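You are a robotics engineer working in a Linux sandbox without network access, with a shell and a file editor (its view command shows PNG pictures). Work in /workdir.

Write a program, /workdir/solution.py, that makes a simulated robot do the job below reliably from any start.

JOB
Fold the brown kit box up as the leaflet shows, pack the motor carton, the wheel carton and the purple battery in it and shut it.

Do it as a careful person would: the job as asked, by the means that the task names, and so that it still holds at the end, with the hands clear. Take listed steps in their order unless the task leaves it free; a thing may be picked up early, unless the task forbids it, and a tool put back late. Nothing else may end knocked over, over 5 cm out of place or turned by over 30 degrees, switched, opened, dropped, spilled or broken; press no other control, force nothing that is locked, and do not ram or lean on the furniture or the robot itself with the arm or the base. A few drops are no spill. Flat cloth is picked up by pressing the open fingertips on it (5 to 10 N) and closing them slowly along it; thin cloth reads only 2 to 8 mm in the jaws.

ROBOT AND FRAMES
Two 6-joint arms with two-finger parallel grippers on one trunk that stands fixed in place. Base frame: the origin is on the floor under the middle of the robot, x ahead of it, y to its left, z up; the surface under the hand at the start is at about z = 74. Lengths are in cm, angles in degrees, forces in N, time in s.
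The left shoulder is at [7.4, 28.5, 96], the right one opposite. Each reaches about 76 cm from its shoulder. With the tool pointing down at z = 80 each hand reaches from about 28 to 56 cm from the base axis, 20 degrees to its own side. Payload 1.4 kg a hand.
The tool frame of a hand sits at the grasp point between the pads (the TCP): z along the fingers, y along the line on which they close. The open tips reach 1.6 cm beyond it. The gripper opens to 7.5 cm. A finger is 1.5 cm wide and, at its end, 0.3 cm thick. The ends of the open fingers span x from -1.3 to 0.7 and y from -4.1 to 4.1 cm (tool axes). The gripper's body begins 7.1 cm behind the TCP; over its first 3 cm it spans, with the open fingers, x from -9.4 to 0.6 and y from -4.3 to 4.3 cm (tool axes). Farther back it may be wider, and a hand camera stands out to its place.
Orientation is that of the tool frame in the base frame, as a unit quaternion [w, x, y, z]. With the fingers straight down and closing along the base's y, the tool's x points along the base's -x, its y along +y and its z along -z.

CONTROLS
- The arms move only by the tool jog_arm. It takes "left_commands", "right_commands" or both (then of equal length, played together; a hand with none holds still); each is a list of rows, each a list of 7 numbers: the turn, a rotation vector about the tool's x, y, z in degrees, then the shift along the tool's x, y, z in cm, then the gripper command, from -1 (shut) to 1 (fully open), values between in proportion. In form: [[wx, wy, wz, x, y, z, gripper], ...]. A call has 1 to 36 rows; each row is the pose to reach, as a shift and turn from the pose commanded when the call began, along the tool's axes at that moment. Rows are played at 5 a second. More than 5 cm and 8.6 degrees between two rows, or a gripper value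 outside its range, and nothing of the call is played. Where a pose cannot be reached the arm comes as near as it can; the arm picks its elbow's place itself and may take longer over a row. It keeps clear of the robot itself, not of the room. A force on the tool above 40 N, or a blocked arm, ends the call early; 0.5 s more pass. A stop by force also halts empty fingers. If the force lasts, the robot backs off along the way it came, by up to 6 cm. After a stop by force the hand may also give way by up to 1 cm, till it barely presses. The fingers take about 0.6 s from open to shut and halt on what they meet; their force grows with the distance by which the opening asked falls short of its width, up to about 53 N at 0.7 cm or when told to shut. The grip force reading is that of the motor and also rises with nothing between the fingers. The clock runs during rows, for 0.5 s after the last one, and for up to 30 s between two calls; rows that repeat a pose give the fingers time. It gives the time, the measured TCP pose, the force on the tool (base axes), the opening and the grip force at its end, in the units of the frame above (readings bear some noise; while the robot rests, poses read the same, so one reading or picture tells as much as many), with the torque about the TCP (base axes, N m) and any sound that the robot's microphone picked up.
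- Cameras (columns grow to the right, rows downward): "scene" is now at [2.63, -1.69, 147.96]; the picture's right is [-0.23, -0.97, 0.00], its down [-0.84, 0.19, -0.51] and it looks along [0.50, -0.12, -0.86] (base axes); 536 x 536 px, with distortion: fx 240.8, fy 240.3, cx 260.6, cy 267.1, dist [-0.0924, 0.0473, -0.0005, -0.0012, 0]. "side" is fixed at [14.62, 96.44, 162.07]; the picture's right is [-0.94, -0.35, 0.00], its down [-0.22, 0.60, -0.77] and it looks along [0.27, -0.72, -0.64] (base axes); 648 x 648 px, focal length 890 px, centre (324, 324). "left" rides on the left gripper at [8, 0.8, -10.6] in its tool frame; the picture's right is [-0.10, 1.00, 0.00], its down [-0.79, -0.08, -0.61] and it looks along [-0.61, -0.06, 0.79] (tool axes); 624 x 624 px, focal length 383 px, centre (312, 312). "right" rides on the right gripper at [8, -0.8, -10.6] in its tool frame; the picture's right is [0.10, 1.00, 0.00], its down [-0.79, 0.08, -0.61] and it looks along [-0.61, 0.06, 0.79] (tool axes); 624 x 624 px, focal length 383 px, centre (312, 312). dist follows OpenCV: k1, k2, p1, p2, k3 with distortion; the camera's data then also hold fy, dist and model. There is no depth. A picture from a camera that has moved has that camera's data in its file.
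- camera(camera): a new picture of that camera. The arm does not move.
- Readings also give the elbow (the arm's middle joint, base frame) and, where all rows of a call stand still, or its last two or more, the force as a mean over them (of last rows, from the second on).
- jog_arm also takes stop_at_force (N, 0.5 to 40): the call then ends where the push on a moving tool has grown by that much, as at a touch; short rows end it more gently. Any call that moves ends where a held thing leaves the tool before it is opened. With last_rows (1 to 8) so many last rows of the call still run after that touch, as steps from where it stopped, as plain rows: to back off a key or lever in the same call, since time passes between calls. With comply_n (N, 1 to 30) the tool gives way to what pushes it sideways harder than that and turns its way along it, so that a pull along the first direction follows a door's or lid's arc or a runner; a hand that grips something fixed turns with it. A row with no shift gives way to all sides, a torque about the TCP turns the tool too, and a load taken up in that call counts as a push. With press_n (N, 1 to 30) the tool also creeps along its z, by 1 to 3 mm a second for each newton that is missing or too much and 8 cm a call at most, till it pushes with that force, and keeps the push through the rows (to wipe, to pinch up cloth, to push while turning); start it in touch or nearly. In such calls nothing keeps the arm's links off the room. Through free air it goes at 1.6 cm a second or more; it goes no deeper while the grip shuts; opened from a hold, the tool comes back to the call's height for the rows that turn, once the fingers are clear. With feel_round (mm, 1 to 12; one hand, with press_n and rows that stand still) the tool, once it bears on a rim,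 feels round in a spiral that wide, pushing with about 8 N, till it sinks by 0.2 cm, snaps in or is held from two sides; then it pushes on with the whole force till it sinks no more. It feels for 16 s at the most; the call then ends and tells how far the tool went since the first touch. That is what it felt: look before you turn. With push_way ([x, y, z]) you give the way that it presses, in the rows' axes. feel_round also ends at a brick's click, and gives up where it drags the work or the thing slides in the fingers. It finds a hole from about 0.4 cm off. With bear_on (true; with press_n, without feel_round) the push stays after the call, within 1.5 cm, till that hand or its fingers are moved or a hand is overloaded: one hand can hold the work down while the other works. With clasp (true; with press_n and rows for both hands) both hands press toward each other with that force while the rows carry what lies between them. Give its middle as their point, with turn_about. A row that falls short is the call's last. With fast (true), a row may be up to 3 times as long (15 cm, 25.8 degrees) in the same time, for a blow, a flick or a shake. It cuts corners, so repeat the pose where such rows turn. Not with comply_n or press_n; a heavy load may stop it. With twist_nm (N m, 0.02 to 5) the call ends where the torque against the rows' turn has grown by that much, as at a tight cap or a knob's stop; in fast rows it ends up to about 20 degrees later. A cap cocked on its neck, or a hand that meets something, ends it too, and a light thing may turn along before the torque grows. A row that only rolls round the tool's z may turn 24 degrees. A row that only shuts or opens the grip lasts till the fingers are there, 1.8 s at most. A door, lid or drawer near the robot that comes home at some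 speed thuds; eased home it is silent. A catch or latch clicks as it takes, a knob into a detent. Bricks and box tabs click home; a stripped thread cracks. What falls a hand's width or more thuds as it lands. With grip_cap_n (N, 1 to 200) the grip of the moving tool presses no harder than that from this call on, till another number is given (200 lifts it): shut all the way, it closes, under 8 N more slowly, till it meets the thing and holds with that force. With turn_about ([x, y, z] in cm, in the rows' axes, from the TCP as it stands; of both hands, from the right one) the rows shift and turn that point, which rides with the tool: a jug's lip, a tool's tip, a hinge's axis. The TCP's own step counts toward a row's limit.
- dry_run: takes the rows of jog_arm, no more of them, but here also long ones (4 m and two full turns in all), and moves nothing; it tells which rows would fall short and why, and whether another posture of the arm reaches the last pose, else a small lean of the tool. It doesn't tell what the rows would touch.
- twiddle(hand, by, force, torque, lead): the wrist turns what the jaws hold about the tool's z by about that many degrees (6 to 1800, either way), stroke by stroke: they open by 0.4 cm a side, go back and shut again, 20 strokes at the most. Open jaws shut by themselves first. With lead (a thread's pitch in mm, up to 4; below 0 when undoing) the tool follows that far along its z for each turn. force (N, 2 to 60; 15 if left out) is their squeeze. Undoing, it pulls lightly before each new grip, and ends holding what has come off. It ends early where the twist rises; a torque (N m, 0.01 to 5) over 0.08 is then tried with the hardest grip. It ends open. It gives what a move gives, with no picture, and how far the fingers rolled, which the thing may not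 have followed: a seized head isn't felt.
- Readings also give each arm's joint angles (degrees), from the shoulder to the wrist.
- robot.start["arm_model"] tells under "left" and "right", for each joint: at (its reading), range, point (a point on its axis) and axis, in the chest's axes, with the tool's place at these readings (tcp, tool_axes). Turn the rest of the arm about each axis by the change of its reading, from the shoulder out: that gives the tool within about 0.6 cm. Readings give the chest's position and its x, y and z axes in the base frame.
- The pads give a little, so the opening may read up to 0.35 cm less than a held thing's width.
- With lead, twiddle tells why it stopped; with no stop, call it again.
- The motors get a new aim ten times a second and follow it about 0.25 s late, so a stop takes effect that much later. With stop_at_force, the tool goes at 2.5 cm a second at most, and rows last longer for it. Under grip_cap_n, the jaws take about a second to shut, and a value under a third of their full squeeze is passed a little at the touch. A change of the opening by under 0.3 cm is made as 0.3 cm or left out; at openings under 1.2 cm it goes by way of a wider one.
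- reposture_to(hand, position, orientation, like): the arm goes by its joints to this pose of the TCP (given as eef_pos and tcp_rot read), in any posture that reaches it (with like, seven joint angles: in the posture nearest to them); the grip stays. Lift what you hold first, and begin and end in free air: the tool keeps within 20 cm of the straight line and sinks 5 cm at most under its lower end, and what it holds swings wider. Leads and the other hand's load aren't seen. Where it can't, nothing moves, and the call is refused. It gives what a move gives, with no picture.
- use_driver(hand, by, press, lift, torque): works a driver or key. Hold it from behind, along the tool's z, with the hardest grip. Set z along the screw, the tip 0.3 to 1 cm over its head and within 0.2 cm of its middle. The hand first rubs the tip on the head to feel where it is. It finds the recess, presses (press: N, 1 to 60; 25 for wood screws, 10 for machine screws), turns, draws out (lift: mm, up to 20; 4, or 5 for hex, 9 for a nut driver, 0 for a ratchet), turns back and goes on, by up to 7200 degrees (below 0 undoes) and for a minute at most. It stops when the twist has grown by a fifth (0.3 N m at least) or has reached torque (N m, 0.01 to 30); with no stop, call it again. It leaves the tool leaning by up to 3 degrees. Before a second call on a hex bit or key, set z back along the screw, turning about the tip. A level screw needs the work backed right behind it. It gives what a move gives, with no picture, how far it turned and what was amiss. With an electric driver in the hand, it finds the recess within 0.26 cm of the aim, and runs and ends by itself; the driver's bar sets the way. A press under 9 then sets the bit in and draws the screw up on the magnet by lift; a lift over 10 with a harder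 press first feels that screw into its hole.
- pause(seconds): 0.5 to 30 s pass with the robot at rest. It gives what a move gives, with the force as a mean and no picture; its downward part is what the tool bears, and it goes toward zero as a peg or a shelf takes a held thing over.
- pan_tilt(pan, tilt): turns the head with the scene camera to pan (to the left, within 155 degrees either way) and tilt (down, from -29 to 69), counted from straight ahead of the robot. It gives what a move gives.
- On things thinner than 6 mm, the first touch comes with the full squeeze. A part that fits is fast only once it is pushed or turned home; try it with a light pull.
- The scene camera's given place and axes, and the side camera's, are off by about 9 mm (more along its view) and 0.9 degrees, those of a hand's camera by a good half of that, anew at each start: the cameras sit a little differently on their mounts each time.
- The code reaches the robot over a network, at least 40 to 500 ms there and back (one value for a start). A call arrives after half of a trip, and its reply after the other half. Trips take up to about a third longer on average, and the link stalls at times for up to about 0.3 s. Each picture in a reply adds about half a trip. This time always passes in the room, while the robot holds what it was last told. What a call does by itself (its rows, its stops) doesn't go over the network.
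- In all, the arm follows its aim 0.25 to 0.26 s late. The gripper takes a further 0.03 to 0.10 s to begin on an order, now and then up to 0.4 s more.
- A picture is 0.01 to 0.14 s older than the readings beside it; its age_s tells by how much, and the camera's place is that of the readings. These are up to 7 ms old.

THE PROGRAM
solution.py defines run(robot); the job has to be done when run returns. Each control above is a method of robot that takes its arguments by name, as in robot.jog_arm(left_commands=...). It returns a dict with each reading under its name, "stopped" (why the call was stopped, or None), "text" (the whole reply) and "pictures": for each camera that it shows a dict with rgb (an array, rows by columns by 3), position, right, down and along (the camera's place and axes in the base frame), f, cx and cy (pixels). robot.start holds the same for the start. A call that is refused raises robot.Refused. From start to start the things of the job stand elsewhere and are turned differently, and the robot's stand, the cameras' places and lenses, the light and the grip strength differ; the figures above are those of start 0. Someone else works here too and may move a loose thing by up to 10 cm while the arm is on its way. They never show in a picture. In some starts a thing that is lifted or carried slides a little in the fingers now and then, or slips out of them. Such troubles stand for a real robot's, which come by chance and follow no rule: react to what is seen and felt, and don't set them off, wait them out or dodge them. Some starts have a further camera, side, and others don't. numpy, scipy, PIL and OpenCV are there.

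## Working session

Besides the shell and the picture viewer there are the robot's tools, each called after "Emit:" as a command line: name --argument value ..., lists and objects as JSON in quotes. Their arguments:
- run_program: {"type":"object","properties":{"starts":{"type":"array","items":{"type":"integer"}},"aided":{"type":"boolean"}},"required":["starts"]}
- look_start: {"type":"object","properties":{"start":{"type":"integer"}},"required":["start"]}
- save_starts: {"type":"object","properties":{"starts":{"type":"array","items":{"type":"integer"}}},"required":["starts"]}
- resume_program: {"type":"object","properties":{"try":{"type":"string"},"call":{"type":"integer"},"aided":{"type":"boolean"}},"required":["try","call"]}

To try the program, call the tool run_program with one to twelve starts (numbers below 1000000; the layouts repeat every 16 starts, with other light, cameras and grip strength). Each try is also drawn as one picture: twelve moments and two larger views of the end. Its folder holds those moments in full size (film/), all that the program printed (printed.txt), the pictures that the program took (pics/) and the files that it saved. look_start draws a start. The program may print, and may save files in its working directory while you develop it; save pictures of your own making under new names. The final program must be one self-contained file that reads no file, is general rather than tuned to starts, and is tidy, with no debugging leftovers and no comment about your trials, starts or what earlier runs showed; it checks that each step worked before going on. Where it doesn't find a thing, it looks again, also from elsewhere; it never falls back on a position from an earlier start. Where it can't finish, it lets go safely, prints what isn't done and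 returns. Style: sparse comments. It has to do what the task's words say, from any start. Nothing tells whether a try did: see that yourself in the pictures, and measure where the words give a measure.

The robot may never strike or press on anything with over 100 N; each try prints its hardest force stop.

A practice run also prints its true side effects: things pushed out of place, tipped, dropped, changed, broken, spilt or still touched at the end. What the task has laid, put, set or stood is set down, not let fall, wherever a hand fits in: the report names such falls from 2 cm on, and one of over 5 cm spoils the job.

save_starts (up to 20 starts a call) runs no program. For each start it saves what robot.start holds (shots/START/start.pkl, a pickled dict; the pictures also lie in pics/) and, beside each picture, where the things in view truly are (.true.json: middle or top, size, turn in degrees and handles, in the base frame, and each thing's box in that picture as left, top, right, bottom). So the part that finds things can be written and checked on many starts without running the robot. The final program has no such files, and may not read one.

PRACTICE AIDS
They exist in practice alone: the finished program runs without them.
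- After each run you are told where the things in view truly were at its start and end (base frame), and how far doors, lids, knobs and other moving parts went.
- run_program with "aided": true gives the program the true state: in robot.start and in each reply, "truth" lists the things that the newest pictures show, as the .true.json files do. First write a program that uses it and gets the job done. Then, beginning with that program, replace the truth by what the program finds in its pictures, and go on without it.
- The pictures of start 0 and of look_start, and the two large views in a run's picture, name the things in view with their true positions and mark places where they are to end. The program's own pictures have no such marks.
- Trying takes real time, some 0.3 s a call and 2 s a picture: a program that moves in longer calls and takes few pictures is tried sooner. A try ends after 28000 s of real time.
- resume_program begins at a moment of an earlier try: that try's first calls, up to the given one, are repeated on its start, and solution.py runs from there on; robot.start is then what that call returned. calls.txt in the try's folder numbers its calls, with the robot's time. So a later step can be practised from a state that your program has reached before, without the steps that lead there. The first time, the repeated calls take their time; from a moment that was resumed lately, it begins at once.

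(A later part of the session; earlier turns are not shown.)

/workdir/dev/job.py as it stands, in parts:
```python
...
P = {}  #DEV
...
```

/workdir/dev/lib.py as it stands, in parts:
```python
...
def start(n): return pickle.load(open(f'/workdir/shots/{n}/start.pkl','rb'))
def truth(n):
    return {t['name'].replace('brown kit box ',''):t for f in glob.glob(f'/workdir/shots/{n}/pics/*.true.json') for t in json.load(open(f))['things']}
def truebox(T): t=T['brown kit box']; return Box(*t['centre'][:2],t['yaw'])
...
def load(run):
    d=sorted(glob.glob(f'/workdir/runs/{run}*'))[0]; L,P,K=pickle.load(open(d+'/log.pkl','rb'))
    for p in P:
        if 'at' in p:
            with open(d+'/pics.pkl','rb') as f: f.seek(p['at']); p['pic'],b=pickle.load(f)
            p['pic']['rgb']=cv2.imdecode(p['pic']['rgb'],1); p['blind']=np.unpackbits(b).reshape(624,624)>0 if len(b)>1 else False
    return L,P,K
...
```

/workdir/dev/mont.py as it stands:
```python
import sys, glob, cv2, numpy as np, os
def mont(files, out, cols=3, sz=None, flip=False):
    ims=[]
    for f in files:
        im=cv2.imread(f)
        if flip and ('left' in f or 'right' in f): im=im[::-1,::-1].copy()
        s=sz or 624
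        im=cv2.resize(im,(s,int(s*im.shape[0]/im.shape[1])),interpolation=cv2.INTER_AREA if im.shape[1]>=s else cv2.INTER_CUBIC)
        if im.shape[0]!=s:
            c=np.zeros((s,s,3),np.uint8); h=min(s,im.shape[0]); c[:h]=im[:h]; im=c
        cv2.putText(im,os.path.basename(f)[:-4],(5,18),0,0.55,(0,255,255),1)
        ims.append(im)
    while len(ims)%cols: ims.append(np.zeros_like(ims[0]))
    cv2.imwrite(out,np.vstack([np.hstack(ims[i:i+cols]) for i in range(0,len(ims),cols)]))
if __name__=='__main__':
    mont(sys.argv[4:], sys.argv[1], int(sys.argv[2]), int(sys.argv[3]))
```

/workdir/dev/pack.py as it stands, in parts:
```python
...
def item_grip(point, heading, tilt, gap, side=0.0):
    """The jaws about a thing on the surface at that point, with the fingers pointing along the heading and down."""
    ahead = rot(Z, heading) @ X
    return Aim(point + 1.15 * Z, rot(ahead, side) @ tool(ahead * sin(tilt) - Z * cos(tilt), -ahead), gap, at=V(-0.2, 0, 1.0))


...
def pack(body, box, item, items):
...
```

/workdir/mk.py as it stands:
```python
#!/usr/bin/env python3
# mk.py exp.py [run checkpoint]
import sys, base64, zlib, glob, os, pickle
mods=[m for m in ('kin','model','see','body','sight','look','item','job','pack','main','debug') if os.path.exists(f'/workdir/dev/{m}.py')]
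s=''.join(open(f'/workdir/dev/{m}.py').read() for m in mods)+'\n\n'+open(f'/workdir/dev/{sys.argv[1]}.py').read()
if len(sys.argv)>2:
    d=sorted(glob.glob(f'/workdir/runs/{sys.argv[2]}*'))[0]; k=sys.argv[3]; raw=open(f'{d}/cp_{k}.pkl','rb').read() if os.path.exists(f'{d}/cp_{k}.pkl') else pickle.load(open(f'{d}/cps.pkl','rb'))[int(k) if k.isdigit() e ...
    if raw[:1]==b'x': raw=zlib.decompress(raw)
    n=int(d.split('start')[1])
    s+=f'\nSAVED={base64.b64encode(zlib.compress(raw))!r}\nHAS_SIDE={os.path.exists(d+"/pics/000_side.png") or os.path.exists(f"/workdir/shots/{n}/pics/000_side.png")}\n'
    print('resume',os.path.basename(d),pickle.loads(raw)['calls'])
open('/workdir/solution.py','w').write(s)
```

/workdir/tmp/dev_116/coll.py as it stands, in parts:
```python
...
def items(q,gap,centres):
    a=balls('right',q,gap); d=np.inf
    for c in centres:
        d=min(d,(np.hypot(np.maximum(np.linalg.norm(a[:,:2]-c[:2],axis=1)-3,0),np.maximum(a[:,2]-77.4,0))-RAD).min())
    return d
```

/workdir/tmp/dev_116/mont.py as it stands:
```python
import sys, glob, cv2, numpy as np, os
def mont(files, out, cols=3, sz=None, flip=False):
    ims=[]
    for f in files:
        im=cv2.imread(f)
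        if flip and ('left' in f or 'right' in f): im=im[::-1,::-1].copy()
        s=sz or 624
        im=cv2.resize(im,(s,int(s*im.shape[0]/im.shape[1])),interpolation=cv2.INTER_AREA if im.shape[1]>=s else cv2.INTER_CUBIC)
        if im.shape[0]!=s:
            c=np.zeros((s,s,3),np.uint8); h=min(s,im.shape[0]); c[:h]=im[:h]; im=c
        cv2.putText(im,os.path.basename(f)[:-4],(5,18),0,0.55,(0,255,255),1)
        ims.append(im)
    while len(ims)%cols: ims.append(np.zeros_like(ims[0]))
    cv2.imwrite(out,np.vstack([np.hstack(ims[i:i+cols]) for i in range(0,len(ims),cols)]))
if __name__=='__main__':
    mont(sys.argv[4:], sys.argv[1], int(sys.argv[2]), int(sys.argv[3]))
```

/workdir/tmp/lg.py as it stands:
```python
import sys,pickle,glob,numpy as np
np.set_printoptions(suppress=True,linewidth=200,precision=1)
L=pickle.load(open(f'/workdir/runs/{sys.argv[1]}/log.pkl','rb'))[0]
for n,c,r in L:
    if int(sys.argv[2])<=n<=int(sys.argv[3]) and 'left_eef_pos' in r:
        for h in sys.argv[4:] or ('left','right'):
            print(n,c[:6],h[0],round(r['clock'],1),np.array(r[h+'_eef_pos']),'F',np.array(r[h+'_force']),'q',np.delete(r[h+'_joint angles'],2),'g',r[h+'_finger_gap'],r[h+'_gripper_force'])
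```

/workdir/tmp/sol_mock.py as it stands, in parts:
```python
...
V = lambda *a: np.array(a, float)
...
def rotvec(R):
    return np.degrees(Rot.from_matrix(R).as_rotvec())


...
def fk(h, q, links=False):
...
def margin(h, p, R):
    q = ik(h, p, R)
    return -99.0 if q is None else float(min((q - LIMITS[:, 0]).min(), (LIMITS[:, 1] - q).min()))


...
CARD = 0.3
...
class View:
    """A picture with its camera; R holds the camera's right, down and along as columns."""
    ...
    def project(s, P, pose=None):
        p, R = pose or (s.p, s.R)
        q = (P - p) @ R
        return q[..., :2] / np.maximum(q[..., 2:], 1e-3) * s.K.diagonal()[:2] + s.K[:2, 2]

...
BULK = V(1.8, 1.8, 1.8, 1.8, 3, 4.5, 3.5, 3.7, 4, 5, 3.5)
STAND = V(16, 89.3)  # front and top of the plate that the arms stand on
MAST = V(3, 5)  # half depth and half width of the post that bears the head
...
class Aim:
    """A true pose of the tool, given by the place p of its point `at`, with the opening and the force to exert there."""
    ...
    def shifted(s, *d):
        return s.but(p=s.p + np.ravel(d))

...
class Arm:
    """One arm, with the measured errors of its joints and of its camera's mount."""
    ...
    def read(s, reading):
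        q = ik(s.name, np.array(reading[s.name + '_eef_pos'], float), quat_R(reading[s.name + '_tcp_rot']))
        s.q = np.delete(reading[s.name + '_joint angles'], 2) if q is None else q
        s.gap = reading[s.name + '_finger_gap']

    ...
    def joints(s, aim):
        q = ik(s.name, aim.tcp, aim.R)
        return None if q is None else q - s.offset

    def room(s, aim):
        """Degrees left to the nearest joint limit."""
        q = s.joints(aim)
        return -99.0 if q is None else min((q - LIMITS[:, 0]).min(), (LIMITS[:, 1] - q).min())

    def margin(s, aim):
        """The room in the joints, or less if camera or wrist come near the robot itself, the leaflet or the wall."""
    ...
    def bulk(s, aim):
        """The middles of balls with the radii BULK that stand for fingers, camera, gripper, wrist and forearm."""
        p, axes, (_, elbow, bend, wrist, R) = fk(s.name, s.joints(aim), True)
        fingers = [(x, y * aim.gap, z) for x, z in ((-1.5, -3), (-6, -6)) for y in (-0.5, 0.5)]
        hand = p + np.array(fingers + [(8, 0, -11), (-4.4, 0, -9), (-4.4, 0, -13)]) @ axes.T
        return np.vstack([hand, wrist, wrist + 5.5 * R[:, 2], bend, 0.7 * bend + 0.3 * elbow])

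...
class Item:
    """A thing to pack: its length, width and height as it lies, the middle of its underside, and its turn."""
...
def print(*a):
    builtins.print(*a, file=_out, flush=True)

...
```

```bash
cd /workdir && ls runs/138_start42/pics | head -24 | tr '\n' ' '; python3 dev/mont.py tmp/a.png 4 320 $(ls runs/138_start42/pics/*_left.png | head -3) $(ls runs/138_start42/pics/*_right.png | head -5); cat dev/see.py
```

```text
000_left.json 000_left.png 000_right.json 000_right.png 000_scene.json 000_scene.png 000_side.json 000_side.png 003_scene.json 003_scene.png 011_scene.json 011_scene.png 014_left.json 014_left.png 017_left.json 017_left.png 019_left.json 019_left.png 022_left.json 022_left.png 024_left.json 024_left.png 027_left.json 027_left.png 
class View:
    """A picture with its camera; R holds the camera's right, down and along as columns."""
    def __init__(s, pic):
        s.rgb = pic['rgb']
        s.p, s.R = np.array(pic['position'], float), np.array([pic['right'], pic['down'], pic['along']], float).T
        s.K = np.array([[pic['f'], 0, pic['cx']], [0, pic.get('fy', pic['f']), pic['cy']], [0, 0, 1]], float)
        if 'dist' in pic:
            s.rgb = cv2.undistort(s.rgb, s.K, np.array(pic['dist'], float))
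        c = cv2.GaussianBlur(s.rgb.astype(np.float32), (0, 0), 0.6)
        s.grey = np.log(c[..., :2].mean(2) + 10)
        s.free = np.ones(s.grey.shape, np.uint8)

    def project(s, P, pose=None):
        p, R = pose or (s.p, s.R)
        q = (P - p) @ R
        return q[..., :2] / np.maximum(q[..., 2:], 1e-3) * s.K.diagonal()[:2] + s.K[:2, 2]

    def ground(s, uv, z):
        d = np.concatenate([(uv - s.K[:2, 2]) / s.K.diagonal()[:2], np.ones_like(uv[..., :1])], -1) @ s.R.T
        return s.p + d * (z - s.p[2]) / d[..., 2:]

    def sample(s, image, uv):
        flat = uv.reshape(len(uv), -1, 2).astype(np.float32)
        return cv2.remap(image, flat, None, cv2.INTER_LINEAR, borderMode=cv2.BORDER_CONSTANT).reshape(uv.shape[:-1])


def placed(angles):
    F = frames(angles)
    R = np.array([F[n][0] for n in NAMES])[SITE_PANEL]
    t = np.array([F[n][1] for n in NAMES])[SITE_PANEL]
    return F, R, np.einsum('nij,nj->ni', R, SITE_AT) + t


class Edges:
    """How well the picture shows each piece of edge, at offsets across its expected place."""
    def __init__(s, view, pose, angles, reach, which=None):
        eye = pose[0]
        F, R, P = placed(angles)
        half, up = np.einsum('nij,nj->ni', R, SITE_HALF), R[:, :, 2]
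        out = np.cross(half, up)
        out /= np.linalg.norm(out, axis=1, keepdims=True)
        look = eye - P
        face = np.sign((look * up).sum(1))
        crease = SITE_CHILD >= 0
        bend = np.array([angles.get(n, 0.0) for n in NAMES])[SITE_CHILD] * crease
        shows = ~crease & ((look * out).sum(1) > 0)
        s.lift = np.where(shows, 0, face * CARD / 2)[:, None] * up
        s.lift -= (crease * face * CARD / 2 * np.tan(np.radians(np.clip(bend, 0, 100)) / 2))[:, None] * out
        P = P + s.lift
        uv = view.project(P, pose)
        along = (view.project(P + half, pose) - view.project(P - half, pose)) / 2
        length = np.linalg.norm(along, axis=1)
        normal = along[:, ::-1] * [-1, 1] / (length[:, None] + 1e-6)
        across = lambda d: abs(((view.project(P + d, pose) - uv) * normal).sum(1))
        width = np.where(crease, across(0.3 * out), shows * across(CARD / 2 * up))
        ok = (((P - eye) @ pose[1][:, 2]) > 4) & (length > 1.5) & (view.sample(view.free, uv) > 0)
        ok &= ~crease | (abs((look * up).sum(1)) > 0.15 * np.linalg.norm(look, axis=1))
        if which is not None:
            ok &= which
        ok[ok] = ~hidden(F, eye, P[ok])
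        s.view, s.ids = view, np.flatnonzero(ok)
        s.uv, s.normal, s.lift = uv[ok], normal[ok], s.lift[ok]
        s.offsets = np.arange(-reach, reach + 0.1, 0.5)
        if not ok.any():
            s.odds = np.zeros((0, len(s.offsets)))
            return
        pad = 16
        steps = np.arange(-reach - pad / 2, reach + pad / 2 + 0.1, 0.5)
        grid = (s.uv[:, None, None] + steps[:, None, None] * s.normal[:, None, None]
                + np.linspace(-0.85, 0.85, 9)[:, None] * along[ok][:, None, None])
        strips, seen = view.sample(view.grey, grid), view.sample(view.free, grid).min(2) > 0
        grey, rough = strips.mean(2), strips.std(2)
        rows, mid = np.arange(len(grey))[:, None], np.arange(len(s.offsets)) + pad
        at = lambda k, of=grey: of[rows, mid + k]
        flank = np.clip(np.round(2 * width[ok] + 3), 4, pad).astype(int)[:, None]
        core = np.clip(np.round(width[ok]), 1, 4).astype(int)[:, None]
        line = np.minimum(at(flank), at(-flank)) - (at(core) + at(0) + at(-core)) / 3
        step = abs(at(2) + at(3) - at(-2) - at(-3) - 0.3 * (at(8) - at(-8))) / 2
        flat = (crease & (bend < 20))[ok, None]
        sure = (shows & (width > 0.6))[ok, None]
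        strength = np.where(flat, line / 0.018, np.where(sure, np.maximum(line / 0.05, np.minimum(step / 0.04, 0.8)),
                                                         np.maximum(line / 0.05, step / 0.025)))
        strength = np.maximum(strength, 0)
        odds = 0.05 + strength ** 2 / (1 + strength ** 2) * (1 + 0.15 * np.minimum(strength, 6))
        flutes = at(0, rough) - np.maximum(at(flank, rough), at(-flank, rough))
        odds += sure * np.clip(flutes / 0.05 - 0.4, 0, 3)
        s.odds = np.where(at(0, seen) & at(flank, seen) & at(-flank, seen), odds, 0.2)

    def shift(s, pose, P):
        return ((s.view.project(P[s.ids] + s.lift, pose) - s.uv) * s.normal).sum(1)

    def match(s, shift, sigma):
        """The likely offset of each piece near the given one, and its weight."""
        near = np.exp(-0.5 * ((s.offsets - shift[:, None]) / sigma) ** 2)
        w = near * s.odds ** 2
        total = w.sum(1) + 1e-9
        level = total / (near.sum(1) + 1e-9)
        return (w * s.offsets).sum(1) / total, level / (level + 0.1)

    def score(s, shift):
        k = np.clip(np.round((shift - s.offsets[0]) * 2), 0, len(s.offsets) - 1).astype(int)
        return np.log(s.odds[np.arange(len(k)), k] / 0.2)


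def refine(views, state, x0, spread, sigmas=(6, 4, 3, 2, 1.5, 1), which=None):
    """Fits x to the edges in the views; state(x) gives each camera's pose in the box's frame, and the angles."""
    x = np.array(x0, float)
    for sigma in sigmas:
        poses, angles = state(x)
        edges = [Edges(v, p, angles, np.ceil(3 * sigma + 2), which) for v, p in zip(views, poses)]

        def shifts(x):
            poses, angles = state(x)
            P = placed(angles)[2]
            return [e.shift(p, P) for e, p in zip(edges, poses)]
        zero = np.concatenate(shifts(x))
        J = np.array([np.concatenate(shifts(x + 0.01 * d)) - zero for d in np.eye(len(x))]).T / 0.01
        cuts, dx = np.cumsum([len(e.ids) for e in edges])[:-1], np.zeros(len(x))
        for _ in range(8):
            now = np.split(J @ dx, cuts)
            aim, w = map(np.concatenate, zip(*[e.match(d, sigma) for e, d in zip(edges, now)]))
            w = w / (1.0 + 0.3 * sigma ** 2)
            info = J.T @ (J * w[:, None])
            new = np.linalg.solve(info + np.diag(spread ** -2.0), J.T @ (w * aim) + (x0 - x) / spread ** 2)
            dx += 1.5 * (new - dx)
        x += dx
    scores = [e.score(d) for e, d in zip(edges, np.split(J @ dx, cuts))]
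    return x, info, edges, scores


def cardish(view):
    """Leaves out of the view what is not coloured like card or wood."""
    c = cv2.GaussianBlur(view.rgb.astype(np.float32), (0, 0), 1.5)
    warm = (c[..., 0] - c[..., 2]) / (c[..., 0] + 8)
    other = cv2.morphologyEx((warm < 0.3).astype(np.uint8), cv2.MORPH_OPEN, np.ones((7, 7)))
    view.free = 1 - cv2.dilate(other, np.ones((7, 7)))
    return view


def search(view, middle, reach, yaws, scale, count=4):
    """The likeliest places (x, y, yaw) of the flat blank within reach of middle."""
    n = cv2.getOptimalDFTSize(int(2 * (reach + 36) * scale))
    axis = (np.arange(n) - n // 2) / scale
    P = np.stack([*np.meshgrid(middle[0] + axis, middle[1] + axis), np.full((n, n), middle[2] + CARD)], -1)
    uv = view.project(P)
    seen = cv2.erode(view.sample(view.free, uv) * ((P - view.p) @ view.R[:, 2] > 3), np.ones((5, 5)))
    g = cv2.GaussianBlur(view.sample(cv2.GaussianBlur(view.grey, (0, 0), 0.1 + scale / 4), uv), (0, 0), 0.3 * scale)
    xx, yy, xy = (cv2.Sobel(g, -1, *d, ksize=3) for d in ((2, 0), (0, 2), (1, 1)))
    lines = (xx - yy + 2j * xy) * (xx + yy > 0) * seen
    lines /= abs(lines) + 4 * np.median(abs(lines[lines != 0])) if lines.any() else 1
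    spectrum = fft2(lines.astype(np.complex64))
    at = np.concatenate([SITE_AT + t * SITE_HALF for t in (-0.75, -0.25, 0.25, 0.75)]) @ [1, 1j, 0]
    way = np.tile(SITE_HALF @ [1, 1j, 0], 4)
    near = abs(axis) <= reach
    found = []
    for yaw in yaws:
        turn = np.exp(1j * np.radians(yaw))
        q, pattern = at * turn * scale, np.zeros((n, n), np.complex64)
        np.add.at(pattern, (np.round(q.imag).astype(int), np.round(q.real).astype(int)), -(way * turn) ** 2 / abs(way))
        fit = ifft2(spectrum * fft2(pattern).conj()).real[near][:, near]
        i, j = np.unravel_index(fit.argmax(), fit.shape)
        found.append((fit[i, j], middle[0] + axis[near][j], middle[1] + axis[near][i], yaw))
    best = []
    for _, *x in sorted(found, reverse=True):
        if all((abs(np.subtract(x, b)) > (2, 2, 3)).any() for b in best):
            best.append(np.array(x))
    return best[:count]
```

View /workdir/tmp/a.png

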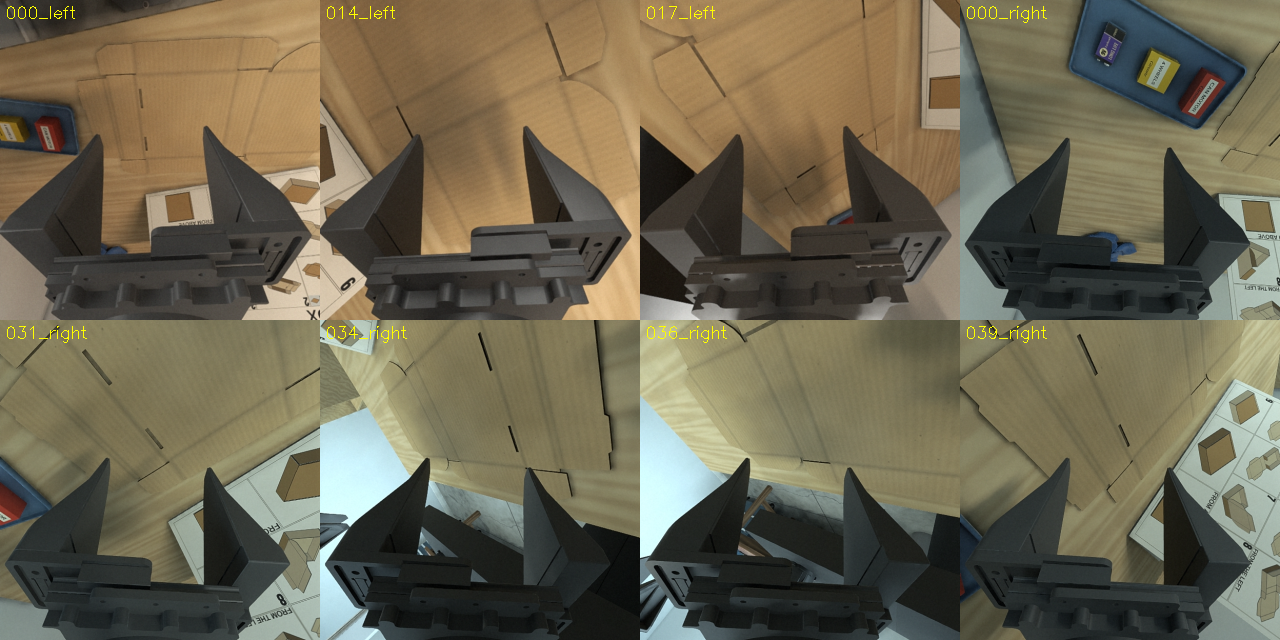

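```bash
cd /workdir && cat dev/item.py && cat dev/look.py
```

```text
ITEMS = {'motor carton': (6.2, 3.2, 3.0), 'wheel carton': (4.4, 4.4, 2.4), 'purple battery': (4.8, 2.6, 1.7)}
CUBE = np.array(list(itertools.product((-0.5, 0.5), (-0.5, 0.5), (0, 1))))


def hues(view):
    """How much redder and bluer than the wood each pixel is, and where the colour of each thing shows."""
    c = np.log(cv2.GaussianBlur(view.rgb.astype(np.float32), (0, 0), 1.1 if view.arm else 0.7) + 8)
    hue = c[..., ::2] - c[..., 1:2]
    red, blue = np.moveaxis(hue - np.median(hue[view.free > 0], 0), 2, 0)
    masks = (red > 0.33) & (blue < 0.45), (blue < -0.4) & (abs(red) < 0.17), (blue > 0.48) & (red > -0.15)
    return red, blue, {name: mask & ~view.blind for name, mask in zip(ITEMS, masks)}


def hull(shape, points):
    return cv2.fillConvexPoly(np.zeros(shape, np.uint8), cv2.convexHull(np.round(points * 8).astype(np.int32)), 1, shift=3)


class Item:
    """A thing to pack: its length, width and height as it lies, the middle of its underside, and its turn."""
    def __init__(s, name):
        s.name, s.size, s.foot, s.yaw, s.laid = name, V(*ITEMS[name]), None, 0.0, False

    def __str__(s):
        return s.name

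    def corners(s):
        return s.foot + CUBE * s.size @ rot(Z, s.yaw).T

    def top(s):
        return s.foot + np.array(list(itertools.product(*[np.linspace(-0.5, 0.5, 6)] * 2, [1]))) * s.size @ rot(Z, s.yaw).T

    def packed(s, box):
        """Whether it was set down in the box, clear of where wings and flap go; after some tries it is enough that it lies inside."""
        lenient = box.tries['pack ' + s.name] > 3
        return s.foot is not None and (s.laid or lenient) and (abs(box.local(s.corners())[:, :2] - (0, 0.4)) < V(7.9, 7) + lenient).all()

    def patch(s, view, mask, table):
        """The middle of the largest patch of its colour on the table, if there is one."""
        P = np.stack(np.broadcast_arrays(*np.meshgrid(np.arange(table.edge - 2, 76, 0.25), np.arange(table.end - 3, 48, 0.25)), TABLE + 2), -1)
        shown = view.sample(mask.astype(np.float32), view.project(P)) * ((P - view.p) @ view.R[:, 2] > 5)
        dense = cv2.GaussianBlur(shown, (0, 0), 7)
        if dense.max() > 0.05:
            near = P[(shown > 0.3) & (np.linalg.norm(P - P.reshape(-1, 3)[dense.argmax()], axis=2) < 7)]
            return np.percentile(near, (3, 97), axis=0).mean(0) if len(near) else None

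    def fit(s, view, table):
        """Fits its outline to what differs from the surroundings in a view: how fully that fills it, its place and its size."""
        red, blue, masks = hues(view)
        point = s.patch(view, masks[s.name], table)
        coloured = point is not None
        if not coloured:
            point = s.foot
        if point is None or (point - view.p) @ view.R[:, 2] < 12:
            return 0, None, None
        around = lambda r: view.project(V(*point[:2], TABLE) + CUBE * (2 * r, 2 * r, 3))
        low, high = around(6).min(0).astype(int), around(6).max(0).astype(int)
        pixels = np.stack(np.meshgrid(*map(np.arange, low, high)), -1)
        crop = lambda image: view.sample(image.astype(np.float32), pixels)
        bins = tuple(np.clip((crop(c) + 1.6) * 25, 0, 79).astype(int) for c in (red, blue))
        shown = crop(np.ones_like(red) * ~view.blind)
        ring = shown * (hull(shown.shape, around(3.8) - low) == 0)
        usual = np.zeros((80, 80))
        np.add.at(usual, bins, ring / max(ring.sum(), 1))
        odds = np.clip(np.log(0.004 / (cv2.GaussianBlur(usual, (0, 0), 0.8)[bins] + 1e-9)), -0.8, 0.8) * shown
        odds[crop(sum(masks.values())) > 0] = -1
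        own = np.argwhere((cv2.morphologyEx(crop(masks[s.name]), cv2.MORPH_OPEN, np.ones((2, 2))) > 0) & (hull(shown.shape, around(5) - low) > 0))
        if len(own):
            odds[hull(odds.shape, own[:, ::-1]) > 0] = 1

        def cover(x, size):
            corners = view.project(V(*x[:2], TABLE + CARD) + CUBE * size @ rot(Z, 20 * x[2]).T) - low
            return hull(odds.shape, corners) + 2 * hull(odds.shape, corners[1::2])
        cost = lambda x, size: -(odds * cover(x, size)).sum()
        a, b, c = ITEMS[s.name]
        fits = []
        for size, share in (V(a, b, c), 1), (V(a, c, b), 0.9), (V(b, c, a), 0.85):
            for x in sorted((V(*point[:2], turn) for turn in np.arange(0, 9, 0.75)), key=lambda x: cost(x, size))[:3]:
                fit = minimize(cost, x, (size,), 'Nelder-Mead', options=dict(initial_simplex=x + 0.8 * np.eye(4, 3), xatol=0.04, fatol=np.inf))
                fits.append((fit.fun * share, len(fits), fit.x, size))
        _, _, x, size = min(fits)
        fill = -cost(x, size) / max(cover(x, size).sum(), 1)
        return (max(fill, 0.05) if coloured else fill * (fill > 0.5)) * (1 if view.arm else 0.6), x, size

    def sight(s, views, table):
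        """Takes its place from the view that shows it best, and tells how well that is. A poor view only counts if it has moved."""
        fill, x, size = max((s.fit(view, table) for view in views), key=lambda found: found[0])
        note_item(s, fill, x, size, views)  #DEV
        if fill > 0.4 or fill and (s.foot is None or np.linalg.norm(x[:2] - s.foot[:2]) > 3.5):
            s.foot, s.yaw, s.size = V(*x[:2], TABLE + CARD), 20 * x[2], size
        return fill


WAYS = 12


def line_maps(view):
    """Per direction, the log odds that an edge of the model belongs at each pixel: a tolerant map and a sharp one."""
    stroke, tolerances = (2.9, (6, 3)) if view.arm else (1.8, (2, 1))
    g = cv2.GaussianBlur(view.grey, (0, 0), 0.9)
    gx, gy, xx, xy, yy = (cv2.Sobel(g, -1, *d, ksize=3) for d in ((1, 0), (0, 1), (2, 0), (1, 1), (0, 2)))
    free, maps = view.free.astype(np.float32), np.zeros((2, WAYS, *g.shape), np.float16)
    blur = lambda a, sigma: cv2.blur(cv2.blur(a, (int(1.2 * sigma) * 2 + 1,) * 2), (int(1.2 * sigma) * 2 + 1,) * 2)
    cover = {sigma: blur(free, sigma) + 1e-3 for sigma in (16, *tolerances)}
    mean = lambda a, sigma: blur(a * free, sigma) / cover[sigma]
    u, v = np.mgrid[-5:6, -5:6][::-1]
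    for k, way in enumerate(np.arange(WAYS) * np.pi / WAYS):
        c, s = math.cos(way), math.sin(way)
        kernel = np.exp(-0.5 * ((u * c + v * s) / stroke) ** 2 - 0.5 * ((v * c - u * s) / 0.4) ** 2).astype(np.float32)
        kernel *= kernel > 0.1
        along = lambda a: cv2.filter2D(cv2.filter2D(a, -1, kernel), -1, kernel) / kernel.sum() ** 2
        strength = cv2.magnitude(along(c * gy - s * gx) / 2, np.maximum(along(s * s * xx - 2 * s * c * xy + c * c * yy), 0) * 1.5)
        strength = np.maximum(strength - 0.35 * abs(along(c * gx + s * gy)), 0) / 0.05
        odds = 1 - 1 / (1 + strength * strength * strength)
        usual = mean(odds, 16) + 0.08
        maps[:, k] = [np.log(0.45 + mean(odds, t) / usual) * free for t in tolerances]
    return maps


def lookup(view, maps, ends):
    """What the maps give for pieces of edge, from their two ends in the camera's frame."""
    a, b = (q[..., :2] / np.maximum(q[..., 2:], 1) * view.K.diagonal()[:2].astype(q.dtype) for q in ends)
    d, at = b - a, ((a + b) / 2 + view.K[:2, 2] + 0.5).astype(int)
    way = np.round(np.arctan2(d[..., 1], d[..., 0]) * (WAYS / np.pi)).astype(int) % WAYS
    within = ((at >= 0) & (at < maps.shape[:0:-1])).all(-1)
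    at *= within[..., None]
    return maps[way, at[..., 1], at[..., 0]].astype(np.float32) * within * np.minimum(np.hypot(d[..., 0], d[..., 1]) / 11, 1)


def pieces(angles):
    """The panels' frames, and the middle and half length of each piece of edge."""
    F, middles, halves = frames(angles), [], []
    shape = np.broadcast_shapes(*map(np.shape, angles.values()))
    for k, (R, t) in enumerate(F.values()):
        R = np.broadcast_to(R, shape + (3, 3)).swapaxes(-1, -2)
        middles.append(SITE_AT[SITE_PANEL == k] @ R + t[..., None, :])
        halves.append(SITE_HALF[SITE_PANEL == k] @ R)
    return F, np.concatenate(middles, -2), np.concatenate(halves, -2)


def rate(views, poses, angles, level):
    """How well the views show the box with these angles, which may be arrays of guesses."""
    F, P, half = pieces(angles)
    fit = sum((lookup(v, v.maps[level], [(P + s * half - p) @ R for s in (-1, 1)]) * ~hidden(F, p, P)).sum(-1) for v, (p, R) in zip(views, poses))
    return fit + 20 * np.minimum(P[..., 2].min(-1) + 0.5, 0)


def sweep(views, box, reach, step, turns, level, count=1):
    """The likeliest places of the box around its present one."""
    F, P, half = pieces(box.angles)
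    axis = np.arange(-reach, reach + 0.01, step)
    shifts = np.array(list(itertools.product(axis, axis, [0])))
    fits = np.zeros((len(turns), len(shifts)))
    for view in views:
        shown = np.flatnonzero(~hidden(F, box.local(view.p), P))[::1 + (len(shifts) > 200)]
        for fit, turn in zip(fits, turns):
            b = box.moved(*(box.place + (0, 0, turn)), box.tilt)
            ends = [((P[shown] + s * half[shown]) @ b.R.T + b.o - view.p) @ view.R for s in (-1, 1)]
            fit += lookup(view, view.maps[level], [q.astype(np.float32) + (shifts @ view.R).astype(np.float32)[:, None] for q in ends]).sum(1)
    places = (box.place + shifts + np.reshape(turns, (-1, 1, 1)) * Z).reshape(-1, 3)
    fits, best = fits.ravel(), []
    for _ in range(count):
        best.append(places[fits.argmax()])
        fits[(abs(places - best[-1]) < (2.5, 2.5, 7)).all(1)] = -np.inf
    return best


RANGES = {'side': (0, 126), 'ear': (-56, 126), 'front wall': (0, 91), 'wall top': (0, 91), 'inner wall': (0, 101),
          'back wall': (-8, 91), 'lid': (-20, 97), 'flap': (-56, 121), 'wing': (-8, 121)}
RANGES = {n: next(r for k, r in RANGES.items() if n.endswith(k)) for n in NAMES[1:]}


def seen_from(views, box):
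    return [(box.local(v.p), box.R.T @ v.R) for v in views]


def surprise(expected, angles):
    """The cost of angles that lie far from all that are expected."""
    values, weight = expected
    return weight * np.log1p((np.abs(np.subtract.outer(angles, values)).min(-1) / 7) ** 2)


def bend(views, box, expected, level):
    """Tries each crease over its whole range, and chained ones in pairs; an angle that is not expected has to show clearly."""
    poses = seen_from(views, box)
    pairs = [p for p in (('back wall', 'lid'), ('front wall', 'wall top'), ('wall top', 'inner wall')) if set(p) <= set(expected) and not level]
    for names in pairs + [(n,) for n in expected]:
        axes = [np.arange(*RANGES[n], 6 if len(names) == 2 else 4 - level) for n in names]
        if len(names) == 2:
            axes = [a[surprise(expected[n], a) < 5.6] for a, n in zip(axes, names)]
        guesses = dict(zip(names, (g.ravel() for g in np.meshgrid(*(np.r_[a, box.angles[n]] for a, n in zip(axes, names))))))
        fit = rate(views, poses, {**box.angles, **guesses}, level) - sum(surprise(expected[n], a) for n, a in guesses.items())
        box.angles.update({n: a[fit.argmax()] for n, a in guesses.items()})


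def polish(views, box, loose, sigmas):
    """Fits place and angles to the edges, allowing for small errors in the cameras' poses. Returns the edges' scores."""
    n = 3 + len(loose)

    def state(x):
        b = box.moved(*x[:3], box.tilt)
        return ([(p + d[:3], R @ turned(d[3:])) for (p, R), d in zip(seen_from(views, b), x[n:].reshape(-1, 6))],
                {**box.angles, **dict(zip(loose, x[3:]))})
    x = np.r_[box.place, [box.angles[k] for k in loose], np.zeros(6 * len(views))]
    spread = np.concatenate([(1, 1, 3), [3] * len(loose), *[np.repeat((0.15 if v.arm else 0.3, 0.3), 3) for v in views]])
    x, info, _, scores = refine(views, state, x, spread, sigmas)
    box.move(*x[:3], box.tilt)
    box.angles.update(zip(loose, x[3:]))
    return scores


def perceive(views, box, expected, reach=12, turn=15):
    """The state of the box that fits the views best, searched for around the given one, and how well its edges show."""
    for v in views:
        v.maps = line_maps(v)
    found = []
    for place in sweep(views, box, reach, 1.0, np.arange(-turn, turn + 1, 3), 0, 2):
        b = box.moved(*place)
        b.move(*sweep(views, b, 1.5, 0.5, np.arange(-3, 3.1, 1.5), 0)[0])
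        bend(views, b, expected, 0)
        b.move(*sweep(views, b, 0.75, 0.25, np.arange(-2, 2.1, 1), 1)[0])
        found.append((rate(views, seen_from(views, b), b.angles, 1) - sum(surprise(e, b.angles[n]) for n, e in expected.items()), len(found), b))
    b = max(found)[2]
    bend(views, b, expected, 1)
    for v in views:
        del v.maps
    return b, np.concatenate(polish(views, b, list(expected), (4, 3, 2, 1.5, 1))).mean()


def expectations(box, before, trouble):
    """For each crease that can move: its angles before and after the step, and how much it takes to believe another."""
    loose = [n for n in box.angles if ('lid' not in n if before['inner wall'] < 85 else n not in LOCKED)]
    return {n: ((before[n], box.angles[n]), 1.5 if before[n] != box.angles[n] else 2.5 if trouble else 4.5) for n in loose}


def overlook(box, hand, x=-7):
    """A place above the box from which the hand's camera looks along it."""
    height = max(TABLE + 20, box.outline()[:, 2].max() + 7) if hand == 'left' else TABLE + 20
    y = box.place[1] + 17 * SIDE[hand] + 2 + 10 * (hand == 'left' and x > 0 and box.angles['inner wall'] > 85)
    return Aim((min(box.place[0] + x, 47 + 2 * SIDE[hand]), y, height), tool(V(0.1, 0, -1), V(x / 50, SIDE[hand], 0)), OPEN)


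def take_views(body, box, stations):
    low = {h: arm.aim.eased() for h, arm in body.arm.items() if arm.aim.p[2] < TABLE + 9}
    if low:
        body.go(**{h: aim.shifted(0, 3 * SIDE[h], TABLE + 10 - aim.p[2]) for h, aim in low.items()})
    views = []
    for x in stations:
        body.swing(**{h: overlook(box, h, x) for h in HANDS})
        views += [body.view(camera) for camera in HANDS + ('scene',) * (not views)]
    return views


def look(body, box, before, trouble):
    """Brings the belief about the box up to date. Where it fits poorly or stands far off, the hands look again from elsewhere."""
    expected = expectations(box, before, trouble)
    for stations, reach, turn in ((5, -7), 12, 15), ((3, -4), 14, 36), ((7, -9), 24, 72):
        try:
            views = take_views(body, box, stations)
        except Trouble as why:
            print(f'look: {why}')
            body.recover()
            continue
        found, quality = perceive(views, box, expected, reach, turn)
        note_look(body, box, found, quality, views)  #DEV
        near = not off(found, box.place, 5, 12)
        if quality > 0.7:
            box.move(*found.place)
            box.angles = found.angles
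        if quality > (0.95 if reach < 13 else 0.7) and (near or reach > 20):
            return views
        expected = {n: ((*values, box.angles[n]), min(weight, 1.5)) for n, (values, weight) in expected.items()}
    raise Trouble('the box could not be made out')
```

```bash
cd /workdir && cat > tmp/t2.py <<'EOF'
exec(open('/workdir/dev/lib.py').read())
rows={c:[] for c in ('scene','left','right')}
for n in sorted(int(d) for d in os.listdir('/workdir/shots') if d.isdigit()):
    st=start(n); T=truth(n); b=truebox(T); out=[n]
    g=np.array([(u,v,CARD) for u in np.arange(-8,8.1,1) for v in np.arange(-16,30,1)])@b.R.T+b.o
    for c in rows:
        v=View(st['pictures'][c]); uv=v.project(g).astype(int); H=v.rgb.shape[0]
        ok=(uv>=0).all(1)&(uv[:,0]<H)&(uv[:,1]<(H if c=='scene' else 240))
        px=v.rgb[uv[ok,1],uv[ok,0]].astype(float)
        px=px[(px[:,0]>60)&(px[:,0]-px[:,2]>0.15*px[:,0])] if len(px) else px
        grip=np.median(v.rgb[480:600,200:420].reshape(-1,3).astype(float),0) if c!='scene' else np.ones(3)
        if len(px)>20:
            m=np.median(px,0); rows[c].append((n,m[0],m[1]/m[0],m[2]/m[0],grip[1]/grip[0],grip[2]/grip[0],grip[0]))
for c,r in rows.items():
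    r=np.array(r); print(c,len(r)); print(np.percentile(r[:,1:],[0,5,25,50,75,95,100],axis=0).round(2)); print(r[np.argsort(-r[:,3])[:4]].round(2))
    if c!='scene': print('ratio to grip',np.percentile(r[:,2:4]/r[:,4:6],[0,5,50,95,100],axis=0).round(2))
EOF
python3 tmp/t2.py
```

```text
scene 56
[[110.     0.73   0.47   1.     1.     1.  ]
 [133.25   0.75   0.49   1.     1.     1.  ]
 [148.     0.77   0.51   1.     1.     1.  ]
 [160.     0.78   0.52   1.     1.     1.  ]
 [171.     0.8    0.55   1.     1.     1.  ]
 [184.     0.82   0.57   1.     1.     1.  ]
 [205.     0.87   0.64   1.     1.     1.  ]]
[[ 48.   141.     0.87   0.64   1.     1.     1.  ]
 [ 53.   158.     0.8    0.61   1.     1.     1.  ]
 [ 24.   184.     0.83   0.58   1.     1.     1.  ]
 [ 19.   157.     0.81   0.57   1.     1.     1.  ]]
left 52
[[112.     0.67   0.43   0.76   0.55  33.  ]
 [125.55   0.74   0.48   0.84   0.63  34.55]
 [149.     0.76   0.5    0.9    0.8   41.  ]
 [166.5    0.79   0.52   0.93   0.86  52.5 ]
 [180.     0.8    0.55   0.97   0.92  64.25]
 [214.6    0.83   0.59   1.     1.01  88.35]
 [244.     0.87   0.64   1.11   1.2  117.  ]]
[[ 51.   142.     0.87   0.64   1.11   1.2   44.  ]
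 [ 15.   125.     0.82   0.59   1.     1.01  67.  ]
 [ 53.   175.     0.82   0.59   0.98   0.98  57.  ]
 [ 35.   134.     0.83   0.59   1.     1.    39.  ]]
ratio to grip [[0.77 0.53]
 [0.79 0.55]
 [0.84 0.61]
 [0.92 0.83]
 [1.   0.97]]
right 33
[[106.     0.72   0.45   0.86   0.73  24.  ]
 [117.6    0.74   0.47   0.87   0.76  30.6 ]
 [129.     0.76   0.5    0.91   0.82  35.  ]
 [141.     0.78   0.54   0.94   0.87  38.  ]
 [151.     0.8    0.55   0.97   0.92  45.  ]
 [165.3    0.83   0.59   1.04   0.99  50.8 ]
 [180.     0.94   0.68   1.19   1.19  57.  ]]
[[ 42.   129.     0.94   0.68   1.19   1.19  32.  ]
 [ 25.   133.     0.85   0.6    1.05   1.03  37.  ]
 [ 43.   137.     0.81   0.58   1.     0.94  36.  ]
 [ 26.   131.     0.8    0.57   0.97   0.97  37.  ]]
ratio to grip [[0.79 0.56]
 [0.8  0.58]
 [0.83 0.61]
 [0.85 0.63]
 [0.87 0.65]]
```

```bash
cd /workdir && python3 tmp/lg.py 138_start45 381 388 right; python3 tmp/lg.py 138_start45 401 404 right; cat > tmp/t3.py <<'EOF'
exec(open('/workdir/dev/lib.py').read())
exec(open('/workdir/dev/pack.py').read())
import zlib
S=pickle.loads(zlib.decompress(pickle.load(open('/workdir/runs/138_start45/cps.pkl','rb'))[381]))
a=Arm.__new__(Arm); vars(a).update(S['arms']['right']); a.aim=Aim(**a.aim)
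print(a.offset)
it=Item('motor carton'); it.foot=V(24.5,-20.3,74.3); it.yaw=26
for quarter,tilt,side in itertools.product(range(4),(8,15,22,29,36),(0,18,-18)):
    g=item_grip(it.foot,it.yaw+90*quarter,tilt,5.6,side)
    if a.room(g)>1:
        b=a.bulk(g); gaps=np.minimum(*(np.linalg.norm(np.maximum(beyond, 0), axis=1) for beyond in (b[:, ::2] - STAND, abs(b[:, :2]) - MAST)))-BULK
        print(quarter,tilt,side,round(a.room(g)),round(a.margin(g)),round(a.margin(g.shifted(8*Z))),gaps.argmin(),b[gaps.argmin()].round(1))
EOF
python3 tmp/t3.py; grep -h dry_run -r runs/*/calls.txt | head -2; grep -l dry_run dev/*.py
```

```text
382 jog_ar r 998.2 [ 25.8 -21.3  84.6] F [3.1 1.4 0.7] q [  18.2   -0.9  136.8   50.5   68.7 -106.9] g 7.45 0.0
384 jog_ar r 1000.7 [ 25.5 -20.4  78.3] F [ 1.3 -1.2  4. ] q [ 19.9   8.  145.9  28.   67.5 -97.5] g 7.46 0.5
385 jog_ar r 1001.5 [ 25.5 -20.4  78.3] F [ 0.8 -0.1  2.4] q [ 19.9   8.  146.   27.8  67.5 -97.5] g 7.46 0.2
386 jog_ar r 1002.3 [ 25.5 -20.4  78.3] F [0.8 0.3 4. ] q [ 19.9   8.  146.   27.8  67.5 -97.5] g 7.46 0.2
387 jog_ar r 1004.4 [ 25.1 -20.6  78.1] F [-0.2 -0.1  0. ] q [ 19.8   8.4 146.5  27.7  67.4 -97.2] g 3.06 6.6
388 jog_ar r 1006.8 [ 25.  -20.6  77.7] F [-3.2 -2.3 26.7] q [ 19.5   9.9 145.9  27.9  67.  -97.3] g 2.96 31.7
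401 jog_ar r 1027.2 [ 23.9 -19.3  84. ] F [-2.4 -1.9 -0.4] q [ 25.2  -8.  144.6  37.   69.2 -69.4] g 7.46 0.1
403 jog_ar r 1029.6 [ 23.5 -18.6  77.7] F [-0.5 -0.3  1.7] q [ 27.3   7.1 149.5  20.7  68.3 -78.8] g 5.64 0.0
404 jog_ar r 1030.6 [ 23.6 -18.5  76.7] F [-0.7 -1.   2.4] q [ 27.3   9.4 150.4  17.3  68.3 -78.9] g 5.64 0.1
[ 0.61 -0.36  1.05 -1.8   0.36  1.56]
0 8 0 28 -12 9 4 [ 16.  -24.9  86.5]
0 8 18 30 -6 8 4 [ 17.4 -27.9  85.9]
0 8 -18 31 -12 8 4 [ 14.6 -21.9  86.1]
0 15 0 21 -12 4 4 [ 14.9 -25.4  85.2]
0 15 18 23 -11 2 4 [ 16.2 -28.1  84.7]
0 15 -18 24 -12 3 4 [ 13.6 -22.8  84.9]
0 22 0 14 -12 -1 4 [ 13.9 -25.9  83.8]
0 22 18 16 -12 -3 4 [ 15.  -28.2  83.3]
0 22 -18 17 -12 -3 4 [ 12.8 -23.6  83.5]
0 29 0 7 -12 -8 4 [ 13.1 -26.3  82.2]
0 29 18 9 -12 -9 4 [ 14.  -28.1  81.8]
0 29 -18 10 -12 -8 4 [ 12.2 -24.4  82. ]
0 36 18 2 -12 -12 4 [ 13.1 -28.   80.1]
0 36 -18 3 -12 -12 4 [ 11.8 -25.2  80.3]
1 8 0 27 9 11 3 [ 20.  -17.4  83.4]
1 8 18 31 18 20 3 [ 22.3 -16.3  84. ]
1 8 -18 8 0 1 5 [ 20.6 -19.3  85.5]
1 15 0 27 11 14 3 [ 20.5 -18.3  83.9]
1 15 18 27 21 22 3 [ 22.9 -17.1  84.5]
1 15 -18 8 2 3 3 [ 18.3 -19.3  82.5]
1 22 0 20 13 16 3 [ 20.9 -19.2  84.3]
1 22 18 22 22 22 3 [ 23.5 -18.   84.8]
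1 22 -18 9 4 5 3 [ 18.7 -20.3  82.9]
1 29 0 13 13 13 3 [ 21.4 -20.2  84.6]
1 29 18 17 17 17 1 [ 23.8 -21.8  80.5]
1 29 -18 9 5 7 3 [ 19.1 -21.3  83.2]
1 36 0 6 6 6 3 [ 21.9 -21.2  84.7]
1 36 18 11 11 11 1 [ 24.  -22.2  80.4]
3 8 0 27 5 15 4 [ 20.2 -11.7  86.4]
3 8 18 8 -7 7 4 [ 17.2 -13.1  85.7]
3 8 -18 32 17 23 4 [ 23.2 -10.3  86.1]
3 15 0 26 3 9 4 [ 19.6 -10.6  85.1]
3 15 18 9 -8 2 4 [ 17.  -11.8  84.5]
3 15 -18 27 13 17 4 [22.3 -9.3 84.8]
3 22 0 20 1 4 4 [19.1 -9.6 83.7]
3 22 18 10 -8 -3 4 [ 16.9 -10.7  83.1]
3 22 -18 22 10 11 4 [21.4 -8.5 83.5]
3 29 0 13 -1 -1 4 [18.7 -8.8 82.1]
3 29 18 7 -8 -8 4 [16.9 -9.7 81.6]
3 29 -18 17 6 6 4 [20.6 -7.9 82. ]
3 36 0 5 -2 -3 4 [18.4 -8.2 80.5]
3 36 -18 12 3 3 4 [19.8 -7.5 80.4]
17 23.5 s dry_run
18 23.6 s dry_run
dev/e1.py
dev/e18.py
dev/e58.py
```

```bash
cd /workdir && cat > dev/e65.py <<'EOF'
P.update(aided=1)
def exp(body, box):
    a=body.arm['right']
    it=Item('motor carton'); it.foot=V(24.5,-20.3,74.3); it.yaw=26
    first=True
    for quarter,tilt,side in itertools.product((0,1,3),(8,22,29),(0,18,-18,27,-27)):
        g=item_grip(it.foot,it.yaw+90*quarter,tilt,7.5,side)
        if a.room(g)>1:
            p0,R0=fk('right',a.sent)
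            rows=[fk('right',a.joints(x)) for x in (g.shifted(8*Z),g)] if a.room(g.shifted(8*Z))>0 else None
            if not rows: continue
            r=body.robot.dry_run(right_commands=[[*rotvec(R0.T @ R).tolist(), *(R0.T @ (p - p0)).tolist(), 1] for p,R in rows])
            if first: print(r.keys()); first=False
            print(quarter,tilt,side,round(a.room(g)),round(a.margin(g)),round(a.margin(g.shifted(8*Z))),r['text'][:330].replace('\n',' | '))
EOF
./mk.py e65 138_start45 381
```

```text
resume 138_start45 381
```

Emit:
resume_program --try "138_start45" --call 381 --aided true

```text
start 45: the program ran to its end; ended at 996 s after 42 calls; force stops 0; side effects: none; picture: runs/139_start45/film.png
truly, at the start (base frame, cm): brown kit box middle [31.2, 11.1, 74.1], turned 12.0 degrees; motor carton middle [24.3, -20.2, 75.9], turned 25.0 degrees; brown kit box inside top [31.2, 11.3, 74.3], turned 12.0 degrees; wheel carton middle [27.2, -27.1, 75.6], turned 25.0 degrees; purple battery middle [30.2, -34.0, 75.2], turned 20.0 degrees; brown kit box front wall middle [33.5, 0.3, 74.1], turned to -0.0 degrees (shut 90.0, open 0.0); brown kit box left front ear middle [22.3, -2.2, 74.1], turned to -0.0 degrees (shut 90.0, open 0.0); brown kit box left side middle [19.9, 8.8, 74.1], turned to 0.0 degrees (shut 90.0, open 0.0); brown kit box wall top middle [34.1, -2.4, 74.1], turned to -0.0 degrees (shut 90.0, open 0.0); blue parts tray middle [27.2, -27.1, 74.6], turned 23.0 degrees; brown kit box inner wall middle [34.6, -5.0, 74.1], turned to 0.0 degrees (shut 90.0, open 0.0); brown kit box right front ear middle [44.9, 2.5, 74.1], turned to -0.0 degrees (shut 90.0, open 0.0); brown kit box back wall middle [29.0, 22.0,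 74.1], turned to -0.0 degrees (shut 90.0, open 0.0); brown kit box left back ear middle [17.7, 19.5, 74.1], turned to 0.0 degrees (shut 90.0, open 0.0); brown kit box right side middle [42.6, 13.5, 74.1], turned to 0.0 degrees (shut 90.0, open 0.0); brown kit box right back ear middle [40.3, 24.3, 74.1], turned to 0.0 degrees (shut 90.0, open 0.0)
truly, at the end (base frame, cm): brown kit box middle [39.4, 9.2, 74.1], turned -1.0 degrees; motor carton middle [24.3, -20.2, 75.9], turned 25.0 degrees; brown kit box inside top [39.4, 9.4, 74.3], turned -1.0 degrees; wheel carton middle [27.2, -27.1, 75.6], turned 25.0 degrees; purple battery middle [30.2, -34.0, 75.2], turned 20.0 degrees; brown kit box lid flap middle [40.0, 33.9, 88.7], turned to 72.9 degrees (shut 90.0, open 0.0); brown kit box left lid wing middle [31.3, 27.6, 83.4], turned to 95.4 degrees (shut 90.0, open 0.0); brown kit box lid middle [39.9, 28.3, 81.8], turned to 6.3 degrees (shut 90.0, open 0.0); brown kit box wall top middle [39.2, 0.8, 79.0], turned to 82.6 degrees (shut 90.0, open 0.0); brown kit box left front ear middle [32.9, 1.0, 76.6], turned to 89.6 degrees (shut 90.0, open 0.0); brown kit box front wall middle [39.2, 0.5, 76.6], turned to 89.4 degrees (shut 90.0, open 0.0); brown kit box inner wall middle [39.2, 1.2, 76.7], turned to 96.5 degrees (shut 90.0, open 0.0); brown kit box right lid wing middle [48.4, 27.2, 83.4], turned to 95.2 degrees (shut 90.0, open 0.0); brown kit box right front ear middle [45.4, 0.7, 76.6], turned to 89.6 degrees (shut 90.0, open 0.0); brown kit box left side middle [30.2, 9.4, 76.6], turned to 89.0 degrees (shut 90.0, open 0.0); brown kit box left back ear middle [33.1, 17.7, 76.6], turned to 90.0 degrees (shut 90.0, open 0.0)
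truly, parts that move: brown kit box front wall turns from 90 (shut) to 0 (open) degrees: -0 at the start, -0.2 to 90.5 on the way, 89.4 at the end; brown kit box left front ear turns from 90 (shut) to 0 (open) degrees: -0 at the start, -27.8 to 167.2 on the way, 89.6 at the end; brown kit box left side turns from 90 (shut) to 0 (open) degrees: 0 at the start, 0 to 148 on the way, 89 at the end; brown kit box wall top turns from 90 (shut) to 0 (open) degrees: -0 at the start, -0 to 97.6 on the way, 82.6 at the end; brown kit box inner wall turns from 90 (shut) to 0 (open) degrees: 0 at the start, 0 to 109.5 on the way, 96.5 at the end; brown kit box right front ear turns from 90 (shut) to 0 (open) degrees: -0 at the start, -36.3 to 172 on the way, 89.6 at the end; brown kit box back wall turns from 90 (shut) to 0 (open) degrees: -0 at the start, -0.3 to 33.6 on the way, 0.4 at the end; brown kit box left back ear turns from 90 (shut) to 0 (open) degrees: 0 at the start, -27.8 to 168.7 on the way, 90 at the end
```

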